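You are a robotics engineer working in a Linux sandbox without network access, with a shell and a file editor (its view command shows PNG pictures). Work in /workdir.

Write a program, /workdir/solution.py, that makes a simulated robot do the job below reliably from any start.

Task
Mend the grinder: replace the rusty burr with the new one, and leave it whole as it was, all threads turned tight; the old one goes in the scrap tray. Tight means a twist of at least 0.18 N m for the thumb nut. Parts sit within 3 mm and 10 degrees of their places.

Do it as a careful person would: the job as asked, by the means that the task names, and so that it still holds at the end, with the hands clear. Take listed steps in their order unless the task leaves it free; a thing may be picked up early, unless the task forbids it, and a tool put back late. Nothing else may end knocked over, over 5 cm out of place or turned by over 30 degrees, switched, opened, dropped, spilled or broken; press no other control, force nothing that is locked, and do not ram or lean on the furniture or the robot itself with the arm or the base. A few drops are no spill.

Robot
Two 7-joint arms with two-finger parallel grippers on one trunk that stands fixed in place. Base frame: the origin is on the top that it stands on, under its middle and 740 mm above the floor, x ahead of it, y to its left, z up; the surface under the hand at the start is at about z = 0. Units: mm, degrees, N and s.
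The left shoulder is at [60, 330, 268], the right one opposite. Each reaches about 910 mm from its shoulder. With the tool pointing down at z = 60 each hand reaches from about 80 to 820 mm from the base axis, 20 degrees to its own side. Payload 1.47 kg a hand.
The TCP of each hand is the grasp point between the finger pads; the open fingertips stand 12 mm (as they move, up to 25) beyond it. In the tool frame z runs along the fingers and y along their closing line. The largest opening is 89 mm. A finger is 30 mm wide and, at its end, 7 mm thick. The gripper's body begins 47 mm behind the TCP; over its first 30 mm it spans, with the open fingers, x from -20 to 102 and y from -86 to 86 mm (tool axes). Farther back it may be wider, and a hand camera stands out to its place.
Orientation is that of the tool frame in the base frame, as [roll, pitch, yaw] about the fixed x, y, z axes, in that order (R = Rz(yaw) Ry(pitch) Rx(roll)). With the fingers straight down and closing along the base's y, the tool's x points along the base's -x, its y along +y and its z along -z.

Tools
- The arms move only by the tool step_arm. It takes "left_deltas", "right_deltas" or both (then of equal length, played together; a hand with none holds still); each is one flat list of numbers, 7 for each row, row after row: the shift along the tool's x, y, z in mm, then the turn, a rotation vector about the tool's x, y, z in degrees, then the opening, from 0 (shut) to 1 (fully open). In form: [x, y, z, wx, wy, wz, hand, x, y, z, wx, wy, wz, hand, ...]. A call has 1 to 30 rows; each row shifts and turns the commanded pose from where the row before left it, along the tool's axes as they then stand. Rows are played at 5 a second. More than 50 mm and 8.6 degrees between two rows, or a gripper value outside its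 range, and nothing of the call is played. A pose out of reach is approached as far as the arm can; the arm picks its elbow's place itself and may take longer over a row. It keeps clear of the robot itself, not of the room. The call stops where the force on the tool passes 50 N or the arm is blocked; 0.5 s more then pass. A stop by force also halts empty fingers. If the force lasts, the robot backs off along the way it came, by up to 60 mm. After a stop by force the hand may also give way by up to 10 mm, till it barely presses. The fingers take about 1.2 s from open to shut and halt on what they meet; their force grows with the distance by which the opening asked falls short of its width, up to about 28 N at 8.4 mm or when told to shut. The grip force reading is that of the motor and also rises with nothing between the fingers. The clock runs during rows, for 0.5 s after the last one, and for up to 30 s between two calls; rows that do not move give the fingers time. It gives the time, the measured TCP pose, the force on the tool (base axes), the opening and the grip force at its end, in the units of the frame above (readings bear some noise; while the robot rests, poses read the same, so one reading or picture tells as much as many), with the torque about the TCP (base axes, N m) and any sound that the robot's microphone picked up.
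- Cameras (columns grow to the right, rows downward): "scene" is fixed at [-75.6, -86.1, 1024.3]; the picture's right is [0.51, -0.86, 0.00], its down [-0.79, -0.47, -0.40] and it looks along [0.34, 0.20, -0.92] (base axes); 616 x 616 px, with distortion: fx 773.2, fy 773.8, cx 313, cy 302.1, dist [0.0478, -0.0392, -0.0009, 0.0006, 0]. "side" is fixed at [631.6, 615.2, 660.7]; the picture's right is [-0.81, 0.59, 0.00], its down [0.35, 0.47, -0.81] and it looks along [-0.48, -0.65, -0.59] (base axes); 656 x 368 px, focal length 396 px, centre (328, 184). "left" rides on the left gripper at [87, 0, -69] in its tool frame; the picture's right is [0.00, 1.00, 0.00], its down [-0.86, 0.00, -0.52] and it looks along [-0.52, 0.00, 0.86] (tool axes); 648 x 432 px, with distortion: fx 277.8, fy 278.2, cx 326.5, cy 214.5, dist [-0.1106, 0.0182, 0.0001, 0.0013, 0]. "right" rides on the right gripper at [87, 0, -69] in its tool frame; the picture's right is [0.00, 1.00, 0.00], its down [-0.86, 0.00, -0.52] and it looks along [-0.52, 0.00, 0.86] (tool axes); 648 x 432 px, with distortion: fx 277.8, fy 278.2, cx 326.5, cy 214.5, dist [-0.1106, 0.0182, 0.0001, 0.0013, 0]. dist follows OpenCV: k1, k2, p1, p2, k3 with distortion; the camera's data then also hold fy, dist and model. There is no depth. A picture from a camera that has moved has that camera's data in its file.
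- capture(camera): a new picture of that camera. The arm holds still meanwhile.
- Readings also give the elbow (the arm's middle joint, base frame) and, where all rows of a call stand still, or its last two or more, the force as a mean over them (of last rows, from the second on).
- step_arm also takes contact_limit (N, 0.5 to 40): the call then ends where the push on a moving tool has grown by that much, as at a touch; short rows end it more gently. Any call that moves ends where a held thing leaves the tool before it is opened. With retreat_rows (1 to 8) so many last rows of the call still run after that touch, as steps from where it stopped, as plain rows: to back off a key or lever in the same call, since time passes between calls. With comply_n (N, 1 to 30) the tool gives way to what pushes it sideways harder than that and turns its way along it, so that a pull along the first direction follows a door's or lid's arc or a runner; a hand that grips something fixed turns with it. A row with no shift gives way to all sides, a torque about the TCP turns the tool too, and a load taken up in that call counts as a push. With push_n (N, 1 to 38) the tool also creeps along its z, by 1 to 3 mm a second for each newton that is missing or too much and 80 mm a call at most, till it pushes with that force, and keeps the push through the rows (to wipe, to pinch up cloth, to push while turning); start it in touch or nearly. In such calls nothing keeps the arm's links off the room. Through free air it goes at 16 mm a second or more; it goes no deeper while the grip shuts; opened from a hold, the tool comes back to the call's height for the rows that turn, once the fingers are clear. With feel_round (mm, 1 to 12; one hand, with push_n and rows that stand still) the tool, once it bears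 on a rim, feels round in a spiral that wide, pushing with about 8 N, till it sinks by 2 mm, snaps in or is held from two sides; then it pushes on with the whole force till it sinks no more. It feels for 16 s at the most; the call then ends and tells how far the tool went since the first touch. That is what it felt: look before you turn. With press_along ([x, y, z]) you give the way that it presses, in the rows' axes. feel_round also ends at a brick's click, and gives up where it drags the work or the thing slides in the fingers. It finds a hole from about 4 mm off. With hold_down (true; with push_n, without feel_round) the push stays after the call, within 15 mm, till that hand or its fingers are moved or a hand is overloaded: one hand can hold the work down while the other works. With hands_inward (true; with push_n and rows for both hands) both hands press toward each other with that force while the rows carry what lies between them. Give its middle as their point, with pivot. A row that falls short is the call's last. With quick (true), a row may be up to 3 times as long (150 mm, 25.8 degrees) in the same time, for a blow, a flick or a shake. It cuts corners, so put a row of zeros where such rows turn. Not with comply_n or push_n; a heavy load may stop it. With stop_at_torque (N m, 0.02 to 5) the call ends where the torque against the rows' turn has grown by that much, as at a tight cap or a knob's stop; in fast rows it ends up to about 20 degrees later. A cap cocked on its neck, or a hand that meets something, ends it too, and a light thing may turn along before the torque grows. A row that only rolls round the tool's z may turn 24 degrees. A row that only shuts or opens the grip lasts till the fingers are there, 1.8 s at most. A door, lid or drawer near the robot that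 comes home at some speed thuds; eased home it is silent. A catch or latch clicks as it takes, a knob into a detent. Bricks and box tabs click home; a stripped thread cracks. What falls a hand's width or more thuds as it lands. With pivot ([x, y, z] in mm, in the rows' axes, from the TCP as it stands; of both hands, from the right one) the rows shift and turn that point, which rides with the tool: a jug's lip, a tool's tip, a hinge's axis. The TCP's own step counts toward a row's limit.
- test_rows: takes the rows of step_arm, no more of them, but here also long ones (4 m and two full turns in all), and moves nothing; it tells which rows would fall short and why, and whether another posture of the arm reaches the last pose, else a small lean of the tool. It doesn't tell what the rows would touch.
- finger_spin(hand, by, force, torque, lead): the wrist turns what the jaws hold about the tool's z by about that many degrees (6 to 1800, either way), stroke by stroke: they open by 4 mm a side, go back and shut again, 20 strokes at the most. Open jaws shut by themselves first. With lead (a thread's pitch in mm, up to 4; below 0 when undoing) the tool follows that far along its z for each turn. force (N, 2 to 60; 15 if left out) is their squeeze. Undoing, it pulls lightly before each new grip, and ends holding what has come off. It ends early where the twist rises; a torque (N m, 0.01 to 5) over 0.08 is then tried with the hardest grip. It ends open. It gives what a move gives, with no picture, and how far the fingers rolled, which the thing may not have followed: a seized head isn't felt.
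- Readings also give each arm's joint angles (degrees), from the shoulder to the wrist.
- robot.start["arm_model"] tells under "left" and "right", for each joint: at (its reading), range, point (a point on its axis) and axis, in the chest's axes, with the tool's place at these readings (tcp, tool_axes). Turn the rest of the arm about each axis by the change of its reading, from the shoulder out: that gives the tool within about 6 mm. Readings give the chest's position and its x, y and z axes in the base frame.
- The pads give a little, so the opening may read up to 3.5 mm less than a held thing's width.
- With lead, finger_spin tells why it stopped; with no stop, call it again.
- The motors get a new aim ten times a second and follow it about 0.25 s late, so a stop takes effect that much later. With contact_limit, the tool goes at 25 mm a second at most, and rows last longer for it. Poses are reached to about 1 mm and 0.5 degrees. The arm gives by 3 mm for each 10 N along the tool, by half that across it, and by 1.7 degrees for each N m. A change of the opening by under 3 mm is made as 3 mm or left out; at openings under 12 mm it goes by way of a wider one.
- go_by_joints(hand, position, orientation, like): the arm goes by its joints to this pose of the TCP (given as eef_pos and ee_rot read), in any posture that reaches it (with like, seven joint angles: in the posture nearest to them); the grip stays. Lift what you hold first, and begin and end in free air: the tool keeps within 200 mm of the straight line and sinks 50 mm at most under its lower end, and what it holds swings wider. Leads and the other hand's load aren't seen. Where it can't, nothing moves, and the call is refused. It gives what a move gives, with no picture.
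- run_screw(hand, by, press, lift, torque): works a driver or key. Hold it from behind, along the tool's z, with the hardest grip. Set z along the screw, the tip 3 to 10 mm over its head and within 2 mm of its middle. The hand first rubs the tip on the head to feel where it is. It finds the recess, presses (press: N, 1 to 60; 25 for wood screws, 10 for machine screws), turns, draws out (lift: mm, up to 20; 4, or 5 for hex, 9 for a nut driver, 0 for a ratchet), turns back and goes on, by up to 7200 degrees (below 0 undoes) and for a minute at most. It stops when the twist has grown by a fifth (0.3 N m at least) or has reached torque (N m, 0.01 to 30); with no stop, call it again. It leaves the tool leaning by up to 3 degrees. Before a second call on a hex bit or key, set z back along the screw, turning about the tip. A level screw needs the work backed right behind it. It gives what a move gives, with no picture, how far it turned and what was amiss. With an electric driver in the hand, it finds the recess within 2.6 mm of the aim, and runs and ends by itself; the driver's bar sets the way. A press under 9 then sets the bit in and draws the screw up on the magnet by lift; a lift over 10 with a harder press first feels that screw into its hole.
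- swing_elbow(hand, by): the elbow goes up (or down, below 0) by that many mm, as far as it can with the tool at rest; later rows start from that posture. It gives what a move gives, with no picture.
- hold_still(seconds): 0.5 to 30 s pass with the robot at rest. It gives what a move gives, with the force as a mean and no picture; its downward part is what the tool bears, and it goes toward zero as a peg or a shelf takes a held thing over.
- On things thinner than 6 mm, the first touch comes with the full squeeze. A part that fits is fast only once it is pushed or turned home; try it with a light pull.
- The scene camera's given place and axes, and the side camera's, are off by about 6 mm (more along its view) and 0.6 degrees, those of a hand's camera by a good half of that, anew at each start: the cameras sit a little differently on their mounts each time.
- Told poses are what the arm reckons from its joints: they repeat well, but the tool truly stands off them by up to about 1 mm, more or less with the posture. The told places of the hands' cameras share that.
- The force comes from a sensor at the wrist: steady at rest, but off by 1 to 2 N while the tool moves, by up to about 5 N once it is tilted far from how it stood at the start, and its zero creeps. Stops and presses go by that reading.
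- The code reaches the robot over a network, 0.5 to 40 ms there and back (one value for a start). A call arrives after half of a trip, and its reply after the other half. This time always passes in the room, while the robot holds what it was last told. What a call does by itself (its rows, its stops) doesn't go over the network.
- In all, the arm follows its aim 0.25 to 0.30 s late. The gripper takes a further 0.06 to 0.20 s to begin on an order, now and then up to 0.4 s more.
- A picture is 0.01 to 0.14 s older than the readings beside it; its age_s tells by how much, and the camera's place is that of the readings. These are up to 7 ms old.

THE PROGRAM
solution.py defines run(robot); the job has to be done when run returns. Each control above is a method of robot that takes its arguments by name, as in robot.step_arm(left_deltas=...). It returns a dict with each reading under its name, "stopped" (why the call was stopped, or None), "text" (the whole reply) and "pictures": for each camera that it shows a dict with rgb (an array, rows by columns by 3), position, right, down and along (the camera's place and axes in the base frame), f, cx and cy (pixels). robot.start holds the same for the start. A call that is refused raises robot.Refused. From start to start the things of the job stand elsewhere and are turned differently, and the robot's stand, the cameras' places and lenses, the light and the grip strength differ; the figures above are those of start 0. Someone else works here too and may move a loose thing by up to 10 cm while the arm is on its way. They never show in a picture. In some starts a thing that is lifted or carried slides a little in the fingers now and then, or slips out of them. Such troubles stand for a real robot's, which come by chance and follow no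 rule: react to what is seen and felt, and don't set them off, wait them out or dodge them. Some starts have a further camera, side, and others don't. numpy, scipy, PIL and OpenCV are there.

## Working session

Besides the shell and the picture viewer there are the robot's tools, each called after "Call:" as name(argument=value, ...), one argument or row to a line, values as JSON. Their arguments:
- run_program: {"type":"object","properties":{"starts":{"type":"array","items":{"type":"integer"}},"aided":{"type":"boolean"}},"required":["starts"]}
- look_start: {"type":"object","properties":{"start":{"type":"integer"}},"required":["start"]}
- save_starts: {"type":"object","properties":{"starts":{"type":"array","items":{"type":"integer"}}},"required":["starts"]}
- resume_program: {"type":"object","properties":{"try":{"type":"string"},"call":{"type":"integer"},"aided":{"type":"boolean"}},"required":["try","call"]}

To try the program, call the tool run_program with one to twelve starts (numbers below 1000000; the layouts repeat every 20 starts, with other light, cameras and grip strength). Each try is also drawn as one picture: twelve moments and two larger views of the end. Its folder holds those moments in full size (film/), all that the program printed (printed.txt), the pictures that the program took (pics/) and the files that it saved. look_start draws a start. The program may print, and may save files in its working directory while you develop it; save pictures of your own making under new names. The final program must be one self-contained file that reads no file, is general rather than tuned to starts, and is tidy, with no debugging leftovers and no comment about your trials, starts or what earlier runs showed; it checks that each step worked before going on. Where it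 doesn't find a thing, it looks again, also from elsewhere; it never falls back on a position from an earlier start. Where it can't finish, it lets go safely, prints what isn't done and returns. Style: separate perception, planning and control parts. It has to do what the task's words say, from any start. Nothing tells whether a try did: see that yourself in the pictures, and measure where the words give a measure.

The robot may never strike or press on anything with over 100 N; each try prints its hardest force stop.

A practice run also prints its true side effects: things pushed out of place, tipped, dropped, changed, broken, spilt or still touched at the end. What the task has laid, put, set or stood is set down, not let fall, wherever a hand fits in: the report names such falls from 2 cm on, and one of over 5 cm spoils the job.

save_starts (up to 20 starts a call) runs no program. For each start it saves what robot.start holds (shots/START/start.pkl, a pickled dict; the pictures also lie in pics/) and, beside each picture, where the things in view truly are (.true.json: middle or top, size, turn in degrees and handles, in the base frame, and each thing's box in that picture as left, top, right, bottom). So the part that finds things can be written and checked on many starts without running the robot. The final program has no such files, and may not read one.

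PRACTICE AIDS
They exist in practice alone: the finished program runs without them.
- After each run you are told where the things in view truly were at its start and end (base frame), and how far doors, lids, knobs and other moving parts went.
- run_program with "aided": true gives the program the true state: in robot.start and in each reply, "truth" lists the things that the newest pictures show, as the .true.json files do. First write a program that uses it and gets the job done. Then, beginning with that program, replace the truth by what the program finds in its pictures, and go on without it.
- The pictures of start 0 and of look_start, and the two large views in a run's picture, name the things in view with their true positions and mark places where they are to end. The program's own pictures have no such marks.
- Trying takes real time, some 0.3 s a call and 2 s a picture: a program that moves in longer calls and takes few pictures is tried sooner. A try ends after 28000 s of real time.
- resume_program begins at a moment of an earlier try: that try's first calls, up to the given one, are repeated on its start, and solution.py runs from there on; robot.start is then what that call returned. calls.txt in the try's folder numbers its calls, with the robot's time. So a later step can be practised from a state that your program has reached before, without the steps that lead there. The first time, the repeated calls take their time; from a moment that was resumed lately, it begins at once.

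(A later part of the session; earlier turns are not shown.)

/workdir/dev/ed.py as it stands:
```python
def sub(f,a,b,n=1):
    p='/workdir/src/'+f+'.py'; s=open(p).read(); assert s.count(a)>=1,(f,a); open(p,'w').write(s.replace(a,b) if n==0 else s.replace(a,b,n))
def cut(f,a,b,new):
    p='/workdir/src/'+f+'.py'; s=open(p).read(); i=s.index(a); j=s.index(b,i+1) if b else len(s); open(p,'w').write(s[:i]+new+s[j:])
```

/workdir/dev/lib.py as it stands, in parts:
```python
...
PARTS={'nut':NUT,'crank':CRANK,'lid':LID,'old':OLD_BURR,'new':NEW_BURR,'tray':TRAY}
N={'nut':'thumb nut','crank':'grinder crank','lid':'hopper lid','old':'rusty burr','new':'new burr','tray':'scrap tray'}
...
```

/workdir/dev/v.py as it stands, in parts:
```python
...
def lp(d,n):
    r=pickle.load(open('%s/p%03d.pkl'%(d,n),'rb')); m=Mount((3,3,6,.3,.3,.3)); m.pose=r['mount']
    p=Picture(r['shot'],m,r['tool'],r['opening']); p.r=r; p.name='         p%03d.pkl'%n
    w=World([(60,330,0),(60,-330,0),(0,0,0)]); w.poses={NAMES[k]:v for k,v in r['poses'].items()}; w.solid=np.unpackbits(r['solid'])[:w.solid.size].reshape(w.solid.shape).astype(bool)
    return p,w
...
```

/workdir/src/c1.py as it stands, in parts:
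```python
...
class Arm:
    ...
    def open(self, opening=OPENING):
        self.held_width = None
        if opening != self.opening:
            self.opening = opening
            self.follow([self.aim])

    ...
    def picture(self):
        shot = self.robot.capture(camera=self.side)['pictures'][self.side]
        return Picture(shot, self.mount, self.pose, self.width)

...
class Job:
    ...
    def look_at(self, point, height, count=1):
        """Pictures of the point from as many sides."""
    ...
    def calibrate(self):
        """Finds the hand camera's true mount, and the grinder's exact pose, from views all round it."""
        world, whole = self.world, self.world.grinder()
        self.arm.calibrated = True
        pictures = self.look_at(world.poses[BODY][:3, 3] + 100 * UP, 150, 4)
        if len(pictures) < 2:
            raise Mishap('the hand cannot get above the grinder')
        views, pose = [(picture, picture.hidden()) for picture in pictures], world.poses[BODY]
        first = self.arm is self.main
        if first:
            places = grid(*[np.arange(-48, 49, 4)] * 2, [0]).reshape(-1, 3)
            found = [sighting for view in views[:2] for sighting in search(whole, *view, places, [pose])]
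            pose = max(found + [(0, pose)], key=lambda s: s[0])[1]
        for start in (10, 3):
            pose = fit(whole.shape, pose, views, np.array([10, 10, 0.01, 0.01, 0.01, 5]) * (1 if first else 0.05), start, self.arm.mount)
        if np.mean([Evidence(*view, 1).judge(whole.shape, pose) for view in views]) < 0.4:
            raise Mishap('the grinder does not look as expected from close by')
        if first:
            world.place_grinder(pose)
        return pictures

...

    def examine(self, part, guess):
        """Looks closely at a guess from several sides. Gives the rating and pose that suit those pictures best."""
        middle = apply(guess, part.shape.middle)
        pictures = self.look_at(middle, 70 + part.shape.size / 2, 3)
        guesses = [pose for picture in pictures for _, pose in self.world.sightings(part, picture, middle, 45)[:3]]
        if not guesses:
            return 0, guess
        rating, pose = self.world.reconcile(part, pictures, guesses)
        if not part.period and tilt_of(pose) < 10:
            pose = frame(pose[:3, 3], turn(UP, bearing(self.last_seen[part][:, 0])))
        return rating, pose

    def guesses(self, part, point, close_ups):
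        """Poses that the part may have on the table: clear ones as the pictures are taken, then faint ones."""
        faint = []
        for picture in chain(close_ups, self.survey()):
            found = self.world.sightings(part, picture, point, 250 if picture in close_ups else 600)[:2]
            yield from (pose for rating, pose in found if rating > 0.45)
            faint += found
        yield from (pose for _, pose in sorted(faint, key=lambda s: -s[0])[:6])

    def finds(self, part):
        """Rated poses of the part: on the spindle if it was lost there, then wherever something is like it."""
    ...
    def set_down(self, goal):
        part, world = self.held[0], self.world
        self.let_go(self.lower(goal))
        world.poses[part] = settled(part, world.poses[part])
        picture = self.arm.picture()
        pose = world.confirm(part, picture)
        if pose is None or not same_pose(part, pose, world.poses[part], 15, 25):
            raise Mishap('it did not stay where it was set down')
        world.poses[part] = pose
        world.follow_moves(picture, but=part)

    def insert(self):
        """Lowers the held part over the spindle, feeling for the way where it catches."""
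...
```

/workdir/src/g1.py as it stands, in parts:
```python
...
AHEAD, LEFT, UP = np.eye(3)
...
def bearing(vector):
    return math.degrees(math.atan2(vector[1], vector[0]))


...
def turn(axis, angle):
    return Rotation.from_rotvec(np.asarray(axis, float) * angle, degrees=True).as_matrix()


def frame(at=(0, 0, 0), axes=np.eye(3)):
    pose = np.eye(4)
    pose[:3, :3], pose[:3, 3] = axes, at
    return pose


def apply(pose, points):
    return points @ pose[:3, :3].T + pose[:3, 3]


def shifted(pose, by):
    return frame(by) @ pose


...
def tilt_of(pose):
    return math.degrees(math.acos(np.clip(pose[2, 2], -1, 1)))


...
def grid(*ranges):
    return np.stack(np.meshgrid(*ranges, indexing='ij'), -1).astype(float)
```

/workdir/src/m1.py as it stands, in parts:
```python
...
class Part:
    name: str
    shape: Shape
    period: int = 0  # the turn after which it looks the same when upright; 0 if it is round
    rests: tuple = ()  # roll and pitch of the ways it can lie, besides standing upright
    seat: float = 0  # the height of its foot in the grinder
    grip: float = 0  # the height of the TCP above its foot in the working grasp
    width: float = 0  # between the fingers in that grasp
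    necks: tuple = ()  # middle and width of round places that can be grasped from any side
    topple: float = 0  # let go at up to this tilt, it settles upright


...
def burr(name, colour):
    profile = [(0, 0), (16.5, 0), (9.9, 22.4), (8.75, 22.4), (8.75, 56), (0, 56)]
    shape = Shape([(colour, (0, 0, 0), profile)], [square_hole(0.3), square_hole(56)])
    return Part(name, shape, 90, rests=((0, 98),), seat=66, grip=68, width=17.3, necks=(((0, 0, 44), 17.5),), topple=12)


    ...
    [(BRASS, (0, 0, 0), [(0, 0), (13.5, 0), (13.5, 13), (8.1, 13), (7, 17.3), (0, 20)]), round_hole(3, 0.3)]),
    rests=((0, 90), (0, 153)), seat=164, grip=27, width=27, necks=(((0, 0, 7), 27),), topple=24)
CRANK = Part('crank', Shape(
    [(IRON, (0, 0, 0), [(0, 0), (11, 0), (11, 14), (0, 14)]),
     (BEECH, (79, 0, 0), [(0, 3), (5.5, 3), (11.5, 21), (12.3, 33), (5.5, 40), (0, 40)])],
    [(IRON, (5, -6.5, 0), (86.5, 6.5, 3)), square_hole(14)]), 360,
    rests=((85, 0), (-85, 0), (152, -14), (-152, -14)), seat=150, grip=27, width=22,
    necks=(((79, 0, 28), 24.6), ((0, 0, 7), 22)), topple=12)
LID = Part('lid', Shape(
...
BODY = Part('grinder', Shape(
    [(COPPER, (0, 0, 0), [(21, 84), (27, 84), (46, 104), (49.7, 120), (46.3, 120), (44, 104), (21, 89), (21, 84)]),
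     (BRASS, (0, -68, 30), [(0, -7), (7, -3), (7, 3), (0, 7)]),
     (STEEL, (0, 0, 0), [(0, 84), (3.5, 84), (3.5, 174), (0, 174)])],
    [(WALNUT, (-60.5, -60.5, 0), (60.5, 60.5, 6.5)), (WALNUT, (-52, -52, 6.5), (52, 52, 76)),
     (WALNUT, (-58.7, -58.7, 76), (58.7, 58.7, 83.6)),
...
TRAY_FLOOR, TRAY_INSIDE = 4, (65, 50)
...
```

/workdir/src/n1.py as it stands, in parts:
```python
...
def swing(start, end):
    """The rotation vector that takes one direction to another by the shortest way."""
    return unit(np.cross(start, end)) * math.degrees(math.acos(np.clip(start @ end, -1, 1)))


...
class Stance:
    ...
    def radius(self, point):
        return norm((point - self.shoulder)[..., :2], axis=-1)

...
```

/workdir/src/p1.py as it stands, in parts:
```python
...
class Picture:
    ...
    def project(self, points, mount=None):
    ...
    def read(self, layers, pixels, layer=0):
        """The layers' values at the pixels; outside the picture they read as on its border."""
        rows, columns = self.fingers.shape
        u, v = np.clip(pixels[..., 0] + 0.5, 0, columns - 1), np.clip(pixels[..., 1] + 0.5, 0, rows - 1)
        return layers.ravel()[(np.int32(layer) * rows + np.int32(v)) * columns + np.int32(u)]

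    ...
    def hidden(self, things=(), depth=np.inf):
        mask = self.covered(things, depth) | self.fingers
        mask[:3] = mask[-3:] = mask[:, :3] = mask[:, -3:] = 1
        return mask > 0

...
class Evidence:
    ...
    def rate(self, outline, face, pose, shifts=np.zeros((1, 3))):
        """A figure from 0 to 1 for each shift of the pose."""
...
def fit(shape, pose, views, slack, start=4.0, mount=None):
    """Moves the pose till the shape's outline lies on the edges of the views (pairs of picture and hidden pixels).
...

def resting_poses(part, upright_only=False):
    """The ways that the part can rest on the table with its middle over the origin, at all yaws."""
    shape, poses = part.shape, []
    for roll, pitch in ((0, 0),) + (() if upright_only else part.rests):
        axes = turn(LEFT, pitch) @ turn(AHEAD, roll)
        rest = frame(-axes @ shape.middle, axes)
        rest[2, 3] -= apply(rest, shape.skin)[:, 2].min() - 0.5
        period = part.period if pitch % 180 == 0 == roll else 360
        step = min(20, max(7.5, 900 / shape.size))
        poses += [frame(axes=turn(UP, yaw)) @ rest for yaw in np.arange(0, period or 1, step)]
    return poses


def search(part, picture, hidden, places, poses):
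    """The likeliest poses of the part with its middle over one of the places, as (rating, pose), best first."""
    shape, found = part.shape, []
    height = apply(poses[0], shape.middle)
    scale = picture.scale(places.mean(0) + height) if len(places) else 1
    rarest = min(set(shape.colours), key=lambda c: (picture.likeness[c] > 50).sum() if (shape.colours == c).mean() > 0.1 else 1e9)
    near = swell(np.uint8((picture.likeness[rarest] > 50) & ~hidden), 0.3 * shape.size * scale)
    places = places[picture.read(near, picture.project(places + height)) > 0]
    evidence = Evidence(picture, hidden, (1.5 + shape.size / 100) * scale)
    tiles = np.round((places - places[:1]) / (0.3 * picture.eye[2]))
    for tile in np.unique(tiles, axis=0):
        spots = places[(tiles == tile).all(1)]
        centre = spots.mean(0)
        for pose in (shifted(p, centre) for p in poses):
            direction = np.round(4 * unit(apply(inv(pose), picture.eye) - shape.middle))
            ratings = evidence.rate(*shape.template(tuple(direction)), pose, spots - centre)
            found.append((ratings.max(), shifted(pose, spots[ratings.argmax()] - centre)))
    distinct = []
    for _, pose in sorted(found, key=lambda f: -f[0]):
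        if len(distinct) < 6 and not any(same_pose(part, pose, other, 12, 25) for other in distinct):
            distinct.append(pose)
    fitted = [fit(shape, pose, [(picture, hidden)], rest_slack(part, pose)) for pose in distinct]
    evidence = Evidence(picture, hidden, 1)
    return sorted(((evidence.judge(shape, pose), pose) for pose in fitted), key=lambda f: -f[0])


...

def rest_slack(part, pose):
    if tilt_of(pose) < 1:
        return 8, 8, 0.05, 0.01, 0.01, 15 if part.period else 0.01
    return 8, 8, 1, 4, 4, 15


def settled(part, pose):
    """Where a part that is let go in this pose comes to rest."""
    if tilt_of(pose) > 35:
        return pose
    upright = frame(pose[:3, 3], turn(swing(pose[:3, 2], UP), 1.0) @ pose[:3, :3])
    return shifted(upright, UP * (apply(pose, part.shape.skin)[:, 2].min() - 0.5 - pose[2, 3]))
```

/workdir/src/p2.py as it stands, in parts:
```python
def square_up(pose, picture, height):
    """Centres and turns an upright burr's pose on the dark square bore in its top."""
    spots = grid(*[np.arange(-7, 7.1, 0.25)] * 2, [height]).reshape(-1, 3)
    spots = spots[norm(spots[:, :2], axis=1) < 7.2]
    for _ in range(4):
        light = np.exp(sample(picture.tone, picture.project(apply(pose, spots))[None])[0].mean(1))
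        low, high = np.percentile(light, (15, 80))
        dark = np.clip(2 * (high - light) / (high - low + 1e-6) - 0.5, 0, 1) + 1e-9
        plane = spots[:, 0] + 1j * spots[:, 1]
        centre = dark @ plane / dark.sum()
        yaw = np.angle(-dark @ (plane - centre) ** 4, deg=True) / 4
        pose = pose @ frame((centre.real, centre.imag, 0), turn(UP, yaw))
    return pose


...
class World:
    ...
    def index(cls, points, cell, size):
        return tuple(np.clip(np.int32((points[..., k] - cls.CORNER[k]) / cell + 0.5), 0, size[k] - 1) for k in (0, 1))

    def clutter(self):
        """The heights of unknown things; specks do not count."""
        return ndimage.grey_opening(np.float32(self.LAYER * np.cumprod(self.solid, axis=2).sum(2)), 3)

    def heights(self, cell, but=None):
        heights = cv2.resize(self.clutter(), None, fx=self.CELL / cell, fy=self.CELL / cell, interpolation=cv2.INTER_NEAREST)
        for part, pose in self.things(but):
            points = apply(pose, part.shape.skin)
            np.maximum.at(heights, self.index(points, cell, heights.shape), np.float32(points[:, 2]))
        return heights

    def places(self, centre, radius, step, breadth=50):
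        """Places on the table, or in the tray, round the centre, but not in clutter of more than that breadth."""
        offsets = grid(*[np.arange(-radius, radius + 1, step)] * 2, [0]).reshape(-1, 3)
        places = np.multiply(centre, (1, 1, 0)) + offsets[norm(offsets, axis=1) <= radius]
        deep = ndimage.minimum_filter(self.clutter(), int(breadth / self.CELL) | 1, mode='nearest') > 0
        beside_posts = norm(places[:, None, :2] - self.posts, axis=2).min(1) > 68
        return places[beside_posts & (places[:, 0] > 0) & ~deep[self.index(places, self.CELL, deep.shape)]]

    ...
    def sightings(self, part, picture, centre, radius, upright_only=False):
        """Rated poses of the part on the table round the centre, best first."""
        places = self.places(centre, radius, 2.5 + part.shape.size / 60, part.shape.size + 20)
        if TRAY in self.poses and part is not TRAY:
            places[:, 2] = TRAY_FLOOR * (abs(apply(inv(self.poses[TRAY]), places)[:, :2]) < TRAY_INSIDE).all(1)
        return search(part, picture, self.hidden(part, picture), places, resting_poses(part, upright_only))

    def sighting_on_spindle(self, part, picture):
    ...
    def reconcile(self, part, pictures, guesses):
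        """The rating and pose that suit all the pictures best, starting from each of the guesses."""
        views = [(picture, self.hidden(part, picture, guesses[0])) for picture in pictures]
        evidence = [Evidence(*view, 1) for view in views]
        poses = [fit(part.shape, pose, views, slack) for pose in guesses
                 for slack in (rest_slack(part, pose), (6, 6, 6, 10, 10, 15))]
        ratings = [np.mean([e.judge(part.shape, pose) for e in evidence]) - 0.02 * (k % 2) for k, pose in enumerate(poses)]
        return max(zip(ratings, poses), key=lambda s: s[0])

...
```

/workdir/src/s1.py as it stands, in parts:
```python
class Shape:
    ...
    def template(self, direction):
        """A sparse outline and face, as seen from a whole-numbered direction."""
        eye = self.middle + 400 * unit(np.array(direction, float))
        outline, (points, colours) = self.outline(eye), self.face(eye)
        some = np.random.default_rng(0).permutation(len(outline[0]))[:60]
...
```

View /tmp/v.png

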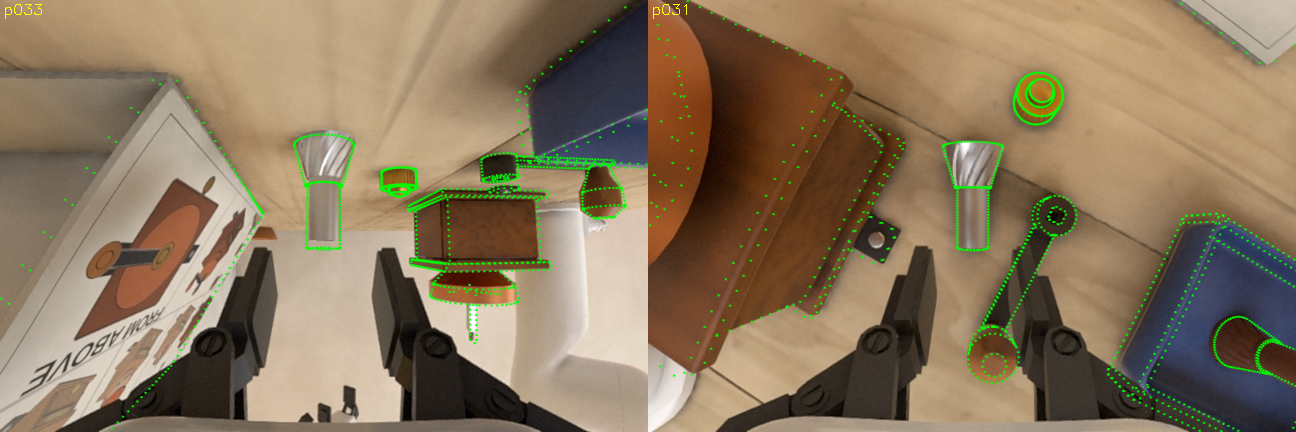

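```bash
cd /workdir && python - <<'E'
exec(open('/workdir/dev/ed.py').read())
# --- parts: flat ends
sub('m1',"""    topple: float = 0""","""    ends: tuple = ()  # middle and width of places that can be grasped along the part's axis
    topple: float = 0""")
sub('m1',"""    return Part(name, shape, 90, rests=((0, 98),), seat=66, grip=68, width=17.3, necks=(((0, 0, 44), 17.5),), topple=12)""",
"""    return Part(name, shape, 90, rests=((0, 98),), seat=66, grip=68, width=17.3,
                necks=(((0, 0, 44), 17.5),), ends=(((0, 0, 28), 56),), topple=12)""")
sub('m1',"necks=(((0, 0, 7), 27),), topple=24)","necks=(((0, 0, 7), 27),), ends=(((0, 0, 10), 20),), topple=24)")
sub('m1',"necks=(((79, 0, 28), 24.6), ((0, 0, 7), 22)), topple=12)","necks=(((79, 0, 28), 24.6), ((0, 0, 7), 22)), ends=(((0, 0, 7), 14), ((79, 0, 20), 40)), topple=12)")
# --- attitudes and the search on a ground
cut('p1','def resting_poses(','def search(','''def resting_poses(part, rests=((0, 0),)):
    """Poses of the part on the table with its middle over the origin: each roll and pitch at all yaws."""
    shape, poses = part.shape, []
    for roll, pitch in rests:
        axes = turn(LEFT, pitch) @ turn(AHEAD, roll)
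        rest = frame(-axes @ shape.middle, axes)
        rest[2, 3] -= apply(rest, shape.skin)[:, 2].min() - 0.5
        period = part.period if pitch % 180 == 0 == roll else 360
        step = min(20, max(7.5 if len(rests) < 8 else 12, 900 / shape.size))
        poses += [frame(axes=turn(UP, yaw)) @ rest for yaw in np.arange(0, period or 1, step)]
    return poses


''')
sub('p1','''def search(part, picture, hidden, places, poses):
    """The likeliest poses of the part with its middle over one of the places, as (rating, pose), best first."""
''','''def search(part, picture, hidden, places, poses, ground=None):
    """The likeliest poses of the part with its middle over one of the places, as (rating, pose), best first.

    ground, if given, tells the heights under points, and the part is made to rest on it.
    """
''')
sub('p1','''            ratings = evidence.rate(*shape.template(tuple(direction)), pose, spots - centre)
            found.append((ratings.max(), shifted(pose, spots[ratings.argmax()] - centre)))
''','''            shifts = spots - centre
            if ground:
                points = apply(pose, shape.skin[:150])
                shifts[:, 2] = (ground(points + shifts[:, None]) - points[:, 2]).max(1)
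            ratings = evidence.rate(*shape.template(tuple(direction)), pose, shifts)
            found.append((ratings.max(), shifted(pose, shifts[ratings.argmax()])))
''')
sub('p1',"fitted = [fit(shape, pose, [(picture, hidden)], rest_slack(part, pose)) for pose in distinct]",
         "fitted = [fit(shape, pose, [(picture, hidden)], FREE_SLACK if ground else rest_slack(part, pose)) for pose in distinct]")
sub('p1','def rest_slack(part, pose):','FREE_SLACK = 6, 6, 6, 10, 10, 15\n\n\ndef rest_slack(part, pose):')
cut('p1','def settled(part, pose):',None,'''def settled(part, pose, floor):
    """Where a part that is let go in this pose comes to rest on a floor of that height."""
    if tilt_of(pose) < 35:
        pose = frame(pose[:3, 3], turn(swing(pose[:3, 2], UP), 1.0) @ pose[:3, :3])
    return shifted(pose, UP * (floor + 0.5 - apply(pose, part.shape.skin)[:, 2].min()))
''')
sub('c1',"settled(part, world.poses[part])","settled(part, world.poses[part], TRAY_FLOOR * (goal == 'tray'))")
sub('p2',"""        return search(part, picture, self.hidden(part, picture), places, resting_poses(part, upright_only))
""","""        rests = ((0, 0),) + (() if upright_only else part.rests)
        return search(part, picture, self.hidden(part, picture), places, resting_poses(part, rests))

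    def propped_sightings(self, part, picture, centre, radius):
        \"\"\"Rated poses of the part at any tilt, on top of whatever is round the centre.\"\"\"
        heights = self.heights(2.5, but=part, clutter=False)
        rests = list(product(range(0, 360, 30), (-40, -15, 15, 40)) if part is CRANK else product([0], range(0, 166, 15)))
        places = disc(radius, 2.5 + part.shape.size / 60) + centre - UP * part.shape.middle[2]
        return search(part, picture, picture.hidden(), places, resting_poses(part, rests),
                      lambda points: heights[self.index(points, 2.5, heights.shape)])
""")
sub('p2',"for slack in (rest_slack(part, pose), (6, 6, 6, 10, 10, 15))]","for slack in (rest_slack(part, pose), FREE_SLACK)]")
sub('p2',"""    def heights(self, cell, but=None):
        heights = cv2.resize(self.clutter(), None,""","""    def heights(self, cell, but=None, clutter=True):
        heights = cv2.resize(self.clutter() * clutter, None,""")
sub('p2',"""        offsets = grid(*[np.arange(-radius, radius + 1, step)] * 2, [0]).reshape(-1, 3)
        places = np.multiply(centre, (1, 1, 0)) + offsets[norm(offsets, axis=1) <= radius]
""","""        places = np.multiply(centre, (1, 1, 0)) + disc(radius, step)
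""")
sub('p2',"""    spots = grid(*[np.arange(-7, 7.1, 0.25)] * 2, [height]).reshape(-1, 3)
    spots = spots[norm(spots[:, :2], axis=1) < 7.2]
""","""    spots = disc(7.25, 0.25) + height * UP
""")
open('/workdir/src/g1.py','a').write('')
s=open('/workdir/src/g1.py').read().rstrip('\n')
open('/workdir/src/g1.py','w').write(s+'''


def disc(radius, step):
    """Level offsets on a square lattice, out to the radius."""
    offsets = grid(*[step * np.arange(-int(radius / step), int(radius / step) + 1)] * 2, [0]).reshape(-1, 3)
    return offsets[norm(offsets, axis=1) <= radius]


''')
sub('c1',"places = grid(*[np.arange(-48, 49, 4)] * 2, [0]).reshape(-1, 3)","places = disc(56, 4)")
cut('c1','    def examine(self, part, guess):','    def guesses(','''    def examine(self, part, guess):
        """Looks closely at a guess from several sides. Gives the rating and pose that suit those pictures best."""
        world, middle, best = self.world, apply(guess, part.shape.middle), (0, guess)
        pictures = self.look_at(middle, 70 + part.shape.size / 2, 3)
        for sightings, doubt in ((world.sightings, 0), (world.propped_sightings, 0.05)):
            poses = [pose for picture in pictures for _, pose in sightings(part, picture, middle, 48)[:3]]
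            if poses:
                rating, pose = world.reconcile(part, pictures, poses)
                best = max(best, (rating - doubt, pose), key=lambda s: s[0])
            if best[0] > 0.55:
                break
        rating, pose = best
        if not part.period and tilt_of(pose) < 10:
            pose = frame(pose[:3, 3], turn(UP, bearing(self.last_seen[part][:, 0])))
        return rating, pose

''')
sub('c1','''        """Poses that the part may have on the table: clear ones as the pictures are taken, then faint ones."""''','''        """Poses that the part may have: clear sightings as the pictures are taken, the grinder's top, then faint ones."""''')
sub('c1','''            faint += found
''','''            faint += found
        if part.seat:
            yield shifted(self.world.poses[BODY], UP * (125 - part.shape.middle[2]))
''')
E
head -5 src/s1.py | cat -A | head; tail -8 src/g1.py
cat > dev/t15.py <<'E'
import sys; sys.path.insert(0,'/workdir/dev')
from v import *
for r,k,ns in (('033_start147','old',(58,65,66)),('033_start103','old',None)):
    d=glob.glob('runs/'+r+'*')[0]; part=PARTS[k]; n=len(glob.glob(d+'/p0*.pkl'))
    T=lp(d,n)[0].r['truth'][N[k]]; c=np.array(T['centre'],float); p2=lp(d,2)[0]; p2.likeness
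    if not ns:
        ns=[m for m in range(n,n-34,-1) if (lambda p:(abs(p.project(c)-(324,200))<(290,190)).all() and p.rgb.shape[0]==432 and norm(p.eye-c)<450 and norm((p.eye-c)[:2])<200)(lp(d,m)[0])][:3]
    ps=[lp(d,m)[0] for m in ns]; w=lp(d,ns[0])[1]; w.poses.pop(part,None); print(r,T,ns)
    for p in ps: p.mount.table=p2.mount.table
    g=[]
    for p in ps:
        t0=time.time(); R=w.propped_sightings(part,p,c+[12,10,0],48); g+=[q for _,q in R[:3]]
        print([('%.2f'%s,(apply(q,part.shape.middle)-c).round().tolist(),round(tilt_of(q))) for s,q in R[:3]],time.time()-t0,norm(p.eye-c))
    s,q=w.reconcile(part,ps,g); print(s,apply(q,part.shape.middle)-c,tilt_of(q))
E
python dev/t15.py
```

```text
class Shape:$
    """A rigid thing made of turned solids and boxes, as voxels, surface points and edges.$
$
    lathes: (colour, centre, profile); the profile's (radius, height) points go round it anticlockwise.$
    boxes: (colour, lowest corner, highest corner).$


def disc(radius, step):
    """Level offsets on a square lattice, out to the radius."""
    offsets = grid(*[step * np.arange(-int(radius / step), int(radius / step) + 1)] * 2, [0]).reshape(-1, 3)
    return offsets[norm(offsets, axis=1) <= radius]


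033_start147 {'name': 'rusty burr', 'centre': [240.0, -162.0, 22.0], 'size': [33.0, 33.0, 56.0], 'yaw': 117.0, 'tilt': 119, 'foot_top_z': [-12.0, 55.0]} (58, 65, 66)
[('0.83', [-0.0, 1.0, -2.0], 120), ('0.52', [7.0, -2.0, 15.0], 53), ('0.41', [2.0, 4.0, 1.0], 47)] 1.409804344177246 190.0254106197754
[('0.78', [0.0, 2.0, -3.0], 116), ('0.44', [5.0, -4.0, 16.0], 65), ('0.42', [1.0, 3.0, 1.0], 43)] 1.319667100906372 188.24213973704283
[('0.62', [1.0, 1.0, 0.0], 121), ('0.35', [11.0, 12.0, 3.0], 148), ('0.33', [18.0, 5.0, 4.0], 47)] 1.337644100189209 199.00230534837814
0.6843701384510069 [-0.01225867  0.88772133 -1.25384178] 120.126529132323
033_start103 {'name': 'rusty burr', 'centre': [267.0, 103.0, 124.0], 'size': [33.0, 33.0, 56.0], 'yaw': -102.0, 'tilt': 11, 'foot_top_z': [92.0, 156.0]} [41, 40, 39]
[('0.55', [-1.0, -8.0, 19.0], 13), ('0.55', [-1.0, -4.0, 4.0], 14), ('0.47', [2.0, -2.0, -6.0], 167)] 1.1546666622161865 355.35402010330785
[('0.44', [14.0, 39.0, 3.0], 14), ('0.40', [-0.0, 1.0, 4.0], 15), ('0.40', [6.0, 47.0, 61.0], 61)] 1.2053053379058838 388.61431406739234
[('0.53', [4.0, -1.0, -2.0], 16), ('0.50', [10.0, -5.0, 17.0], 18), ('0.47', [12.0, -4.0, 7.0], 13)] 1.2819499969482422 365.65921945199807
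0.4941257673916039 [1.12883171 1.32103212 4.10715345] 14.181670680753065
```

```bash
cd /workdir; ls; wc -l src/*; cat src/g1.py src/s1.py src/m1.py
```

```text
dev
log.txt
pics
runs
shots
solution.py
src
start0
tmp
  607 src/c1.py
   50 src/g0.py
   81 src/g1.py
  110 src/m1.py
  320 src/n1.py
  255 src/p1.py
  189 src/p2.py
   83 src/s0.py
  105 src/s1.py
 1800 total
"""Mends a hand coffee grinder: swaps the rusty burr for the new one and closes it up again.

The file has five parts: geometry, what is known of the things, perception, planning and control.
Lengths are in mm, angles in degrees, and poses are 4 x 4 matrices in the base frame.
"""
import math
import re
from contextlib import suppress
from dataclasses import dataclass
from functools import cached_property, lru_cache
from itertools import chain, islice, product

import cv2
import numpy as np
from numpy.linalg import inv, norm
from scipy import ndimage
from scipy.spatial.transform import Rotation

# ---------------------------------------------------------------------------- geometry

AHEAD, LEFT, UP = np.eye(3)


def wrap(angle, period=360.0):
    return (angle + period / 2) % period - period / 2


def heading(angle):
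    return np.array([math.cos(math.radians(angle)), math.sin(math.radians(angle)), 0.0])


def bearing(vector):
    return math.degrees(math.atan2(vector[1], vector[0]))


def unit(vectors):
    return vectors / np.maximum(norm(vectors, axis=-1, keepdims=True), 1e-9)


def turn(axis, angle):
    return Rotation.from_rotvec(np.asarray(axis, float) * angle, degrees=True).as_matrix()


def frame(at=(0, 0, 0), axes=np.eye(3)):
    pose = np.eye(4)
    pose[:3, :3], pose[:3, 3] = axes, at
    return pose


def apply(pose, points):
    return points @ pose[:3, :3].T + pose[:3, 3]


def shifted(pose, by):
    return frame(by) @ pose


def nudge(step):
    """The motion of a shift and a rotation vector, given as six numbers."""
    return frame(step[:3], turn(step[3:], 1.0))


def tilt_of(pose):
    return math.degrees(math.acos(np.clip(pose[2, 2], -1, 1)))


def gap(a, b):
    """The level distance between two poses."""
    return norm(a[:2, 3] - b[:2, 3])


def grid(*ranges):
    return np.stack(np.meshgrid(*ranges, indexing='ij'), -1).astype(float)


def disc(radius, step):
    """Level offsets on a square lattice, out to the radius."""
    offsets = grid(*[step * np.arange(-int(radius / step), int(radius / step) + 1)] * 2, [0]).reshape(-1, 3)
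    return offsets[norm(offsets, axis=1) <= radius]


class Shape:
    """A rigid thing made of turned solids and boxes, as voxels, surface points and edges.

    lathes: (colour, centre, profile); the profile's (radius, height) points go round it anticlockwise.
    boxes: (colour, lowest corner, highest corner).
    """

    def __init__(self, lathes=(), boxes=()):
        self.lathes = [(c, np.array(at, float), np.array(p, float)) for c, at, p in lathes]
        self.boxes = [(c, np.array(lo, float), np.array(hi, float)) for c, lo, hi in boxes]
        spans = [(lo, hi) for _, lo, hi in self.boxes]
        for _, at, profile in self.lathes:
            r, z = profile[:, 0].max(), profile[:, 1]
            spans.append((at + [-r, -r, z.min()], at + [r, r, z.max()]))
        low, high = np.min(spans, (0, 1)), np.max(spans, (0, 1))
        self.middle, self.size = (low + high) / 2, norm(high - low)
        self.spacing = self.size / 45
        self._fill(np.floor(low) - 2, np.ceil(high) + 2)
        self._trace()

    def with_part(self, part, height):
        rise = height * UP
        return Shape(self.lathes + [(c, at + rise, p) for c, at, p in part.lathes],
                     self.boxes + [(c, lo + rise, hi + rise) for c, lo, hi in part.boxes])

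    def _fill(self, low, high):
        x, y, z = np.ix_(*[np.arange(a, b) + 0.5 for a, b in zip(low, high)])
        labels = np.zeros((x.size, y.size, z.size), np.uint8)
        for colour, at, profile in self.lathes:
            section = np.zeros((4 * z.size, 4 * (x.size + y.size)), np.uint8)
            cv2.fillPoly(section, [np.int32(4 * (profile + [0, at[2] - low[2]]))], 1)
            labels[section[np.int32(4 * (z - low[2])), np.int32(4 * np.hypot(x - at[0], y - at[1]))] > 0] = colour
        for colour, lo, hi in self.boxes:
            labels[(x > lo[0]) & (x < hi[0]) & (y > lo[1]) & (y < hi[1]) & (z > lo[2]) & (z < hi[2])] = colour
        self.corner, self.core = low, ndimage.binary_erosion(labels > 0)
        cells = np.random.default_rng(0).permutation(np.argwhere((labels > 0) & ~self.core))
        self.skin, self.colours = np.float32(cells + low + 0.5), labels[tuple(cells.T)]
        density = ndimage.gaussian_filter(np.float32(labels > 0), 1.0)
        self.normals = unit(np.stack([density[tuple((cells[:1500] - step).T)] - density[tuple((cells[:1500] + step).T)]
                                      for step in np.eye(3, dtype=int)], 1))

    def _trace(self):
        """Rows of a point on a sharp edge, the edge's direction and the normals of its two faces."""
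        rows = []
        for _, at, profile in self.lathes:
            sides = unit(np.diff(profile, axis=0))
            for (r, z), before, after in zip(profile[1:], sides, sides[1:]):
                for angle in np.linspace(0, 360, int(6.3 * r / self.spacing), endpoint=False):
                    out = heading(angle)
                    rows.append([at + r * out + z * UP, heading(angle + 90),
                                 before[1] * out - before[0] * UP, after[1] * out - after[0] * UP])
        for _, lo, hi in self.boxes:
            for k in range(3):
                along, a, b = np.roll(np.eye(3), -k, axis=0)
                count = int((hi - lo)[k] / self.spacing)
                for p, q in ((a, b), (a, -b), (-a, b), (-a, -b)):
                    for s in (np.arange(count) + 0.5) / max(count, 1) * 2 - 1:
                        rows.append([(lo + hi) / 2 + (hi - lo) / 2 * (p + q + s * along), along, p, q])
        self.edges = np.array(rows)

    def _limbs(self, eye):
        """Where lines of sight graze the turned solids."""
        points, tangents = [], []
        for _, at, profile in self.lathes:
            off = eye - at
            for (r0, z0), (r1, z1) in zip(profile, profile[1:]):
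                cosine = (r0 + (r1 - r0) * (off[2] - z0) / (z1 - z0)) / (norm(off[:2]) + 1e-6) if z1 > z0 else 2
                count = round(math.hypot(r1 - r0, z1 - z0) / self.spacing)
                for sign in (1, -1) if abs(cosine) < 1 else ():
                    out = heading(bearing(off) + sign * math.degrees(math.acos(cosine)))
                    side = (r1 - r0) * out + (z1 - z0) * UP
                    points += [at + r0 * out + z0 * UP + side * (k + 0.5) / count for k in range(count)]
                    tangents += [unit(side)] * count
        return np.reshape(points, (-1, 3)), np.reshape(tangents, (-1, 3))

    def hides(self, points, eye):
        """Whether the shape lies between each point and the eye, all in its own frame."""
        steps = np.arange(1.5, self.size, 1.5)[:, None, None]
        cells = np.int32(points - self.corner + steps * unit(eye - points))
        return self.core.flat[np.ravel_multi_index(cells.T, self.core.shape, mode='clip')].any(1)

    def outline(self, eye):
        """Points, directions and weights of the edges seen from the eye; silhouettes weigh most."""
        facing = (np.einsum('nkd,nd->nk', self.edges[:, 2:], eye - self.edges[:, 0]) > 0).sum(1)
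        limbs, along = self._limbs(eye)
        points = np.vstack([self.edges[facing > 0, 0], limbs])
        tangents = np.vstack([self.edges[facing > 0, 1], along])
        weights = np.r_[np.where(facing[facing > 0] == 1, 1.0, 0.4), np.ones(len(limbs))]
        seen = ~self.hides(points, eye)
        return points[seen], tangents[seen], weights[seen]

    def face(self, eye):
        """Surface points that are seen from the eye, with their colours."""
        front = np.flatnonzero((self.normals * unit(eye - self.skin[:len(self.normals)])).sum(1) > 0.45)[:200]
        seen = front[~self.hides(self.skin[front], eye)]
        return self.skin[seen], self.colours[seen]

    @lru_cache(maxsize=None)
    def template(self, direction):
        """A sparse outline and face, as seen from a whole-numbered direction."""
        eye = self.middle + 400 * unit(np.array(direction, float))
        outline, (points, colours) = self.outline(eye), self.face(eye)
        some = np.random.default_rng(0).permutation(len(outline[0]))[:60]
        few = np.concatenate([np.flatnonzero(colours == c)[:14] for c in set(colours)])
        return [a[some] for a in outline], (points[few], colours[few])


# ---------------------------------------------------------------------------- the things

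# Mean and spread of log red/green, log green/blue and log green, relative to the table's wood.
COLOURS = np.array([
    [(0.02, 0.01, -0.25), (0.055, 0.06, 0.38)],
    [(0.26, 0.80, -0.50), (0.09, 0.24, 0.50)],
    [(0.42, 0.36, -0.40), (0.12, 0.22, 0.45)],
    [(-0.03, -0.15, -1.25), (0.09, 0.11, 0.35)],
    [(0.40, 0.33, -1.00), (0.09, 0.18, 0.35)],
    [(0.35, 0.38, -0.90), (0.08, 0.15, 0.45)],
    [(0.41, 0.05, -1.40), (0.08, 0.10, 0.40)],
    [(-0.02, -0.06, -0.30), (0.08, 0.12, 0.35)],
    [(0.10, -0.10, -2.00), (0.25, 0.40, 0.55)],
    [(-0.30, -0.67, -0.95), (0.12, 0.14, 0.40)],
    [(-0.14, -0.21, 0.30), (0.04, 0.06, 0.20)],
    [(0.01, 0.46, 0.33), (0.06, 0.10, 0.20)]], np.float32)
TABLE, BRASS, COPPER, IRON, WALNUT, BEECH, RUST, STEEL, HOLE, BLUE, PAPER, GLINT = range(len(COLOURS))


@dataclass(eq=False)
class Part:
    name: str
    shape: Shape
    period: int = 0  # the turn after which it looks the same when upright; 0 if it is round
    rests: tuple = ()  # roll and pitch of the ways it can lie, besides standing upright
    seat: float = 0  # the height of its foot in the grinder
    grip: float = 0  # the height of the TCP above its foot in the working grasp
    width: float = 0  # between the fingers in that grasp
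    necks: tuple = ()  # middle and width of round places that can be grasped from any side
    ends: tuple = ()  # middle and width of places that can be grasped along the part's axis
    topple: float = 0  # let go at up to this tilt, it settles upright


def round_hole(radius, height):
    return HOLE, (0, 0, height), [(0, -0.6), (radius, -0.6), (radius, 0.6), (0, 0.6)]


def square_hole(height):
    return HOLE, (-4, -4, height - 0.6), (4, 4, height + 0.6)


def burr(name, colour):
    profile = [(0, 0), (16.5, 0), (9.9, 22.4), (8.75, 22.4), (8.75, 56), (0, 56)]
    shape = Shape([(colour, (0, 0, 0), profile)], [square_hole(0.3), square_hole(56)])
    return Part(name, shape, 90, rests=((0, 98),), seat=66, grip=68, width=17.3,
                necks=(((0, 0, 44), 17.5),), ends=(((0, 0, 28), 56),), topple=12)


OLD_BURR, NEW_BURR = burr('rusty burr', RUST), burr('new burr', STEEL)
NUT = Part('thumb nut', Shape(
    [(BRASS, (0, 0, 0), [(0, 0), (13.5, 0), (13.5, 13), (8.1, 13), (7, 17.3), (0, 20)]), round_hole(3, 0.3)]),
    rests=((0, 90), (0, 153)), seat=164, grip=27, width=27, necks=(((0, 0, 7), 27),), ends=(((0, 0, 10), 20),), topple=24)
CRANK = Part('crank', Shape(
    [(IRON, (0, 0, 0), [(0, 0), (11, 0), (11, 14), (0, 14)]),
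     (BEECH, (79, 0, 0), [(0, 3), (5.5, 3), (11.5, 21), (12.3, 33), (5.5, 40), (0, 40)])],
    [(IRON, (5, -6.5, 0), (86.5, 6.5, 3)), square_hole(14)]), 360,
    rests=((85, 0), (-85, 0), (152, -14), (-152, -14)), seat=150, grip=27, width=22,
    necks=(((79, 0, 28), 24.6), ((0, 0, 7), 22)), ends=(((0, 0, 7), 14), ((79, 0, 20), 40)), topple=12)
LID = Part('lid', Shape(
    [(COPPER, (0, 0, 0), [(0, 16.5), (12.5, 16.5), (34, 12), (42, 6.5), (42, 0), (44.5, 0), (44.5, 6.3), (50.2, 6.3),
                          (50.2, 7.7), (35.4, 16.6), (12.2, 20.3), (12.2, 36), (0, 36)]),
     (BRASS, (0, 0, 0), [(0, 34), (12.2, 34), (12.2, 36), (0, 36)]), round_hole(5.8, 17), round_hole(5.8, 36)]),
    rests=((0, 143), (0, 180)), seat=114, grip=46, width=25, necks=(((0, 0, 29), 25),), topple=12)
TRAY = Part('scrap tray', Shape(boxes=[
    (BLUE, (-66, -51, 0), (66, 51, 4)), (BLUE, (-70, -55, 0), (-65, 55, 28)), (BLUE, (65, -55, 0), (70, 55, 28)),
    (BLUE, (-70, -55, 0), (70, -50, 28)), (BLUE, (-70, 50, 0), (70, 55, 28))]), 180)
LEAFLET = Part('leaflet', Shape(boxes=[(PAPER, (-210, 0, 0), (210, 305, 3))]), 360, rests=((60, 0),))
BODY = Part('grinder', Shape(
    [(COPPER, (0, 0, 0), [(21, 84), (27, 84), (46, 104), (49.7, 120), (46.3, 120), (44, 104), (21, 89), (21, 84)]),
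     (BRASS, (0, -68, 30), [(0, -7), (7, -3), (7, 3), (0, 7)]),
     (STEEL, (0, 0, 0), [(0, 84), (3.5, 84), (3.5, 174), (0, 174)])],
    [(WALNUT, (-60.5, -60.5, 0), (60.5, 60.5, 6.5)), (WALNUT, (-52, -52, 6.5), (52, 52, 76)),
     (WALNUT, (-58.7, -58.7, 76), (58.7, 58.7, 83.6)),
     (IRON, (60, -11.5, 0), (82.7, 11.5, 3)), (IRON, (-82.7, -11.5, 0), (-60, 11.5, 3))]), 360)
COVER = (LID, CRANK, NUT)
SPINDLE_TIP = 174
TRAY_FLOOR, TRAY_INSIDE = 4, (65, 50)
LOOSE_HEIGHT = 60  # of the tallest loose thing, wherever it may have been moved to
PITCH = 1.0  # of the nut's thread
FINGERTIP = 24.5  # beyond the TCP
FULL_OPENING = 88.7
OPENING = 44  # for travelling and looking


@lru_cache(maxsize=None)
def grinder_with(parts):
    shape = BODY.shape
    for part in parts:
        shape = shape.with_part(part.shape, part.seat)
    return Part('grinder', shape, 360)


def finger_boxes(opening):
    """Opposite corners of boxes round both fingers and their links, in the tool frame."""
    half = opening / 2
    boxes = [((-10, half, 12), (10, half + 8, FINGERTIP)), ((-15, half, -8), (15, half + 12, 12)),
             ((-15, half, -25), (15, half + 20, -8)), ((-15, half, -47), (15, half + 32, -25))]
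    return [np.multiply(box, (1, side, 1)) for box in boxes for side in (1, -1)]


@lru_cache(maxsize=None)
def hand_points(opening):
    """Points all over the fingers, the gripper's body, its camera and the wrist, in the tool frame."""
    side = opening / 2 + 42
    near = finger_boxes(opening) + [((-20, -side, -77), (20, side, -47)), ((20, -25, -100), (102, 25, -47))]
    far = [((-45, -65, -150), (45, 65, -77)), ((-75, -75, -300), (75, 75, -170))]
    return np.vstack([grid(*[np.linspace(a, b, 2 + int(abs(b - a) / step)) for a, b in zip(*box)]).reshape(-1, 3)
                      for boxes, step in ((near, 16), (far, 45)) for box in boxes])
```

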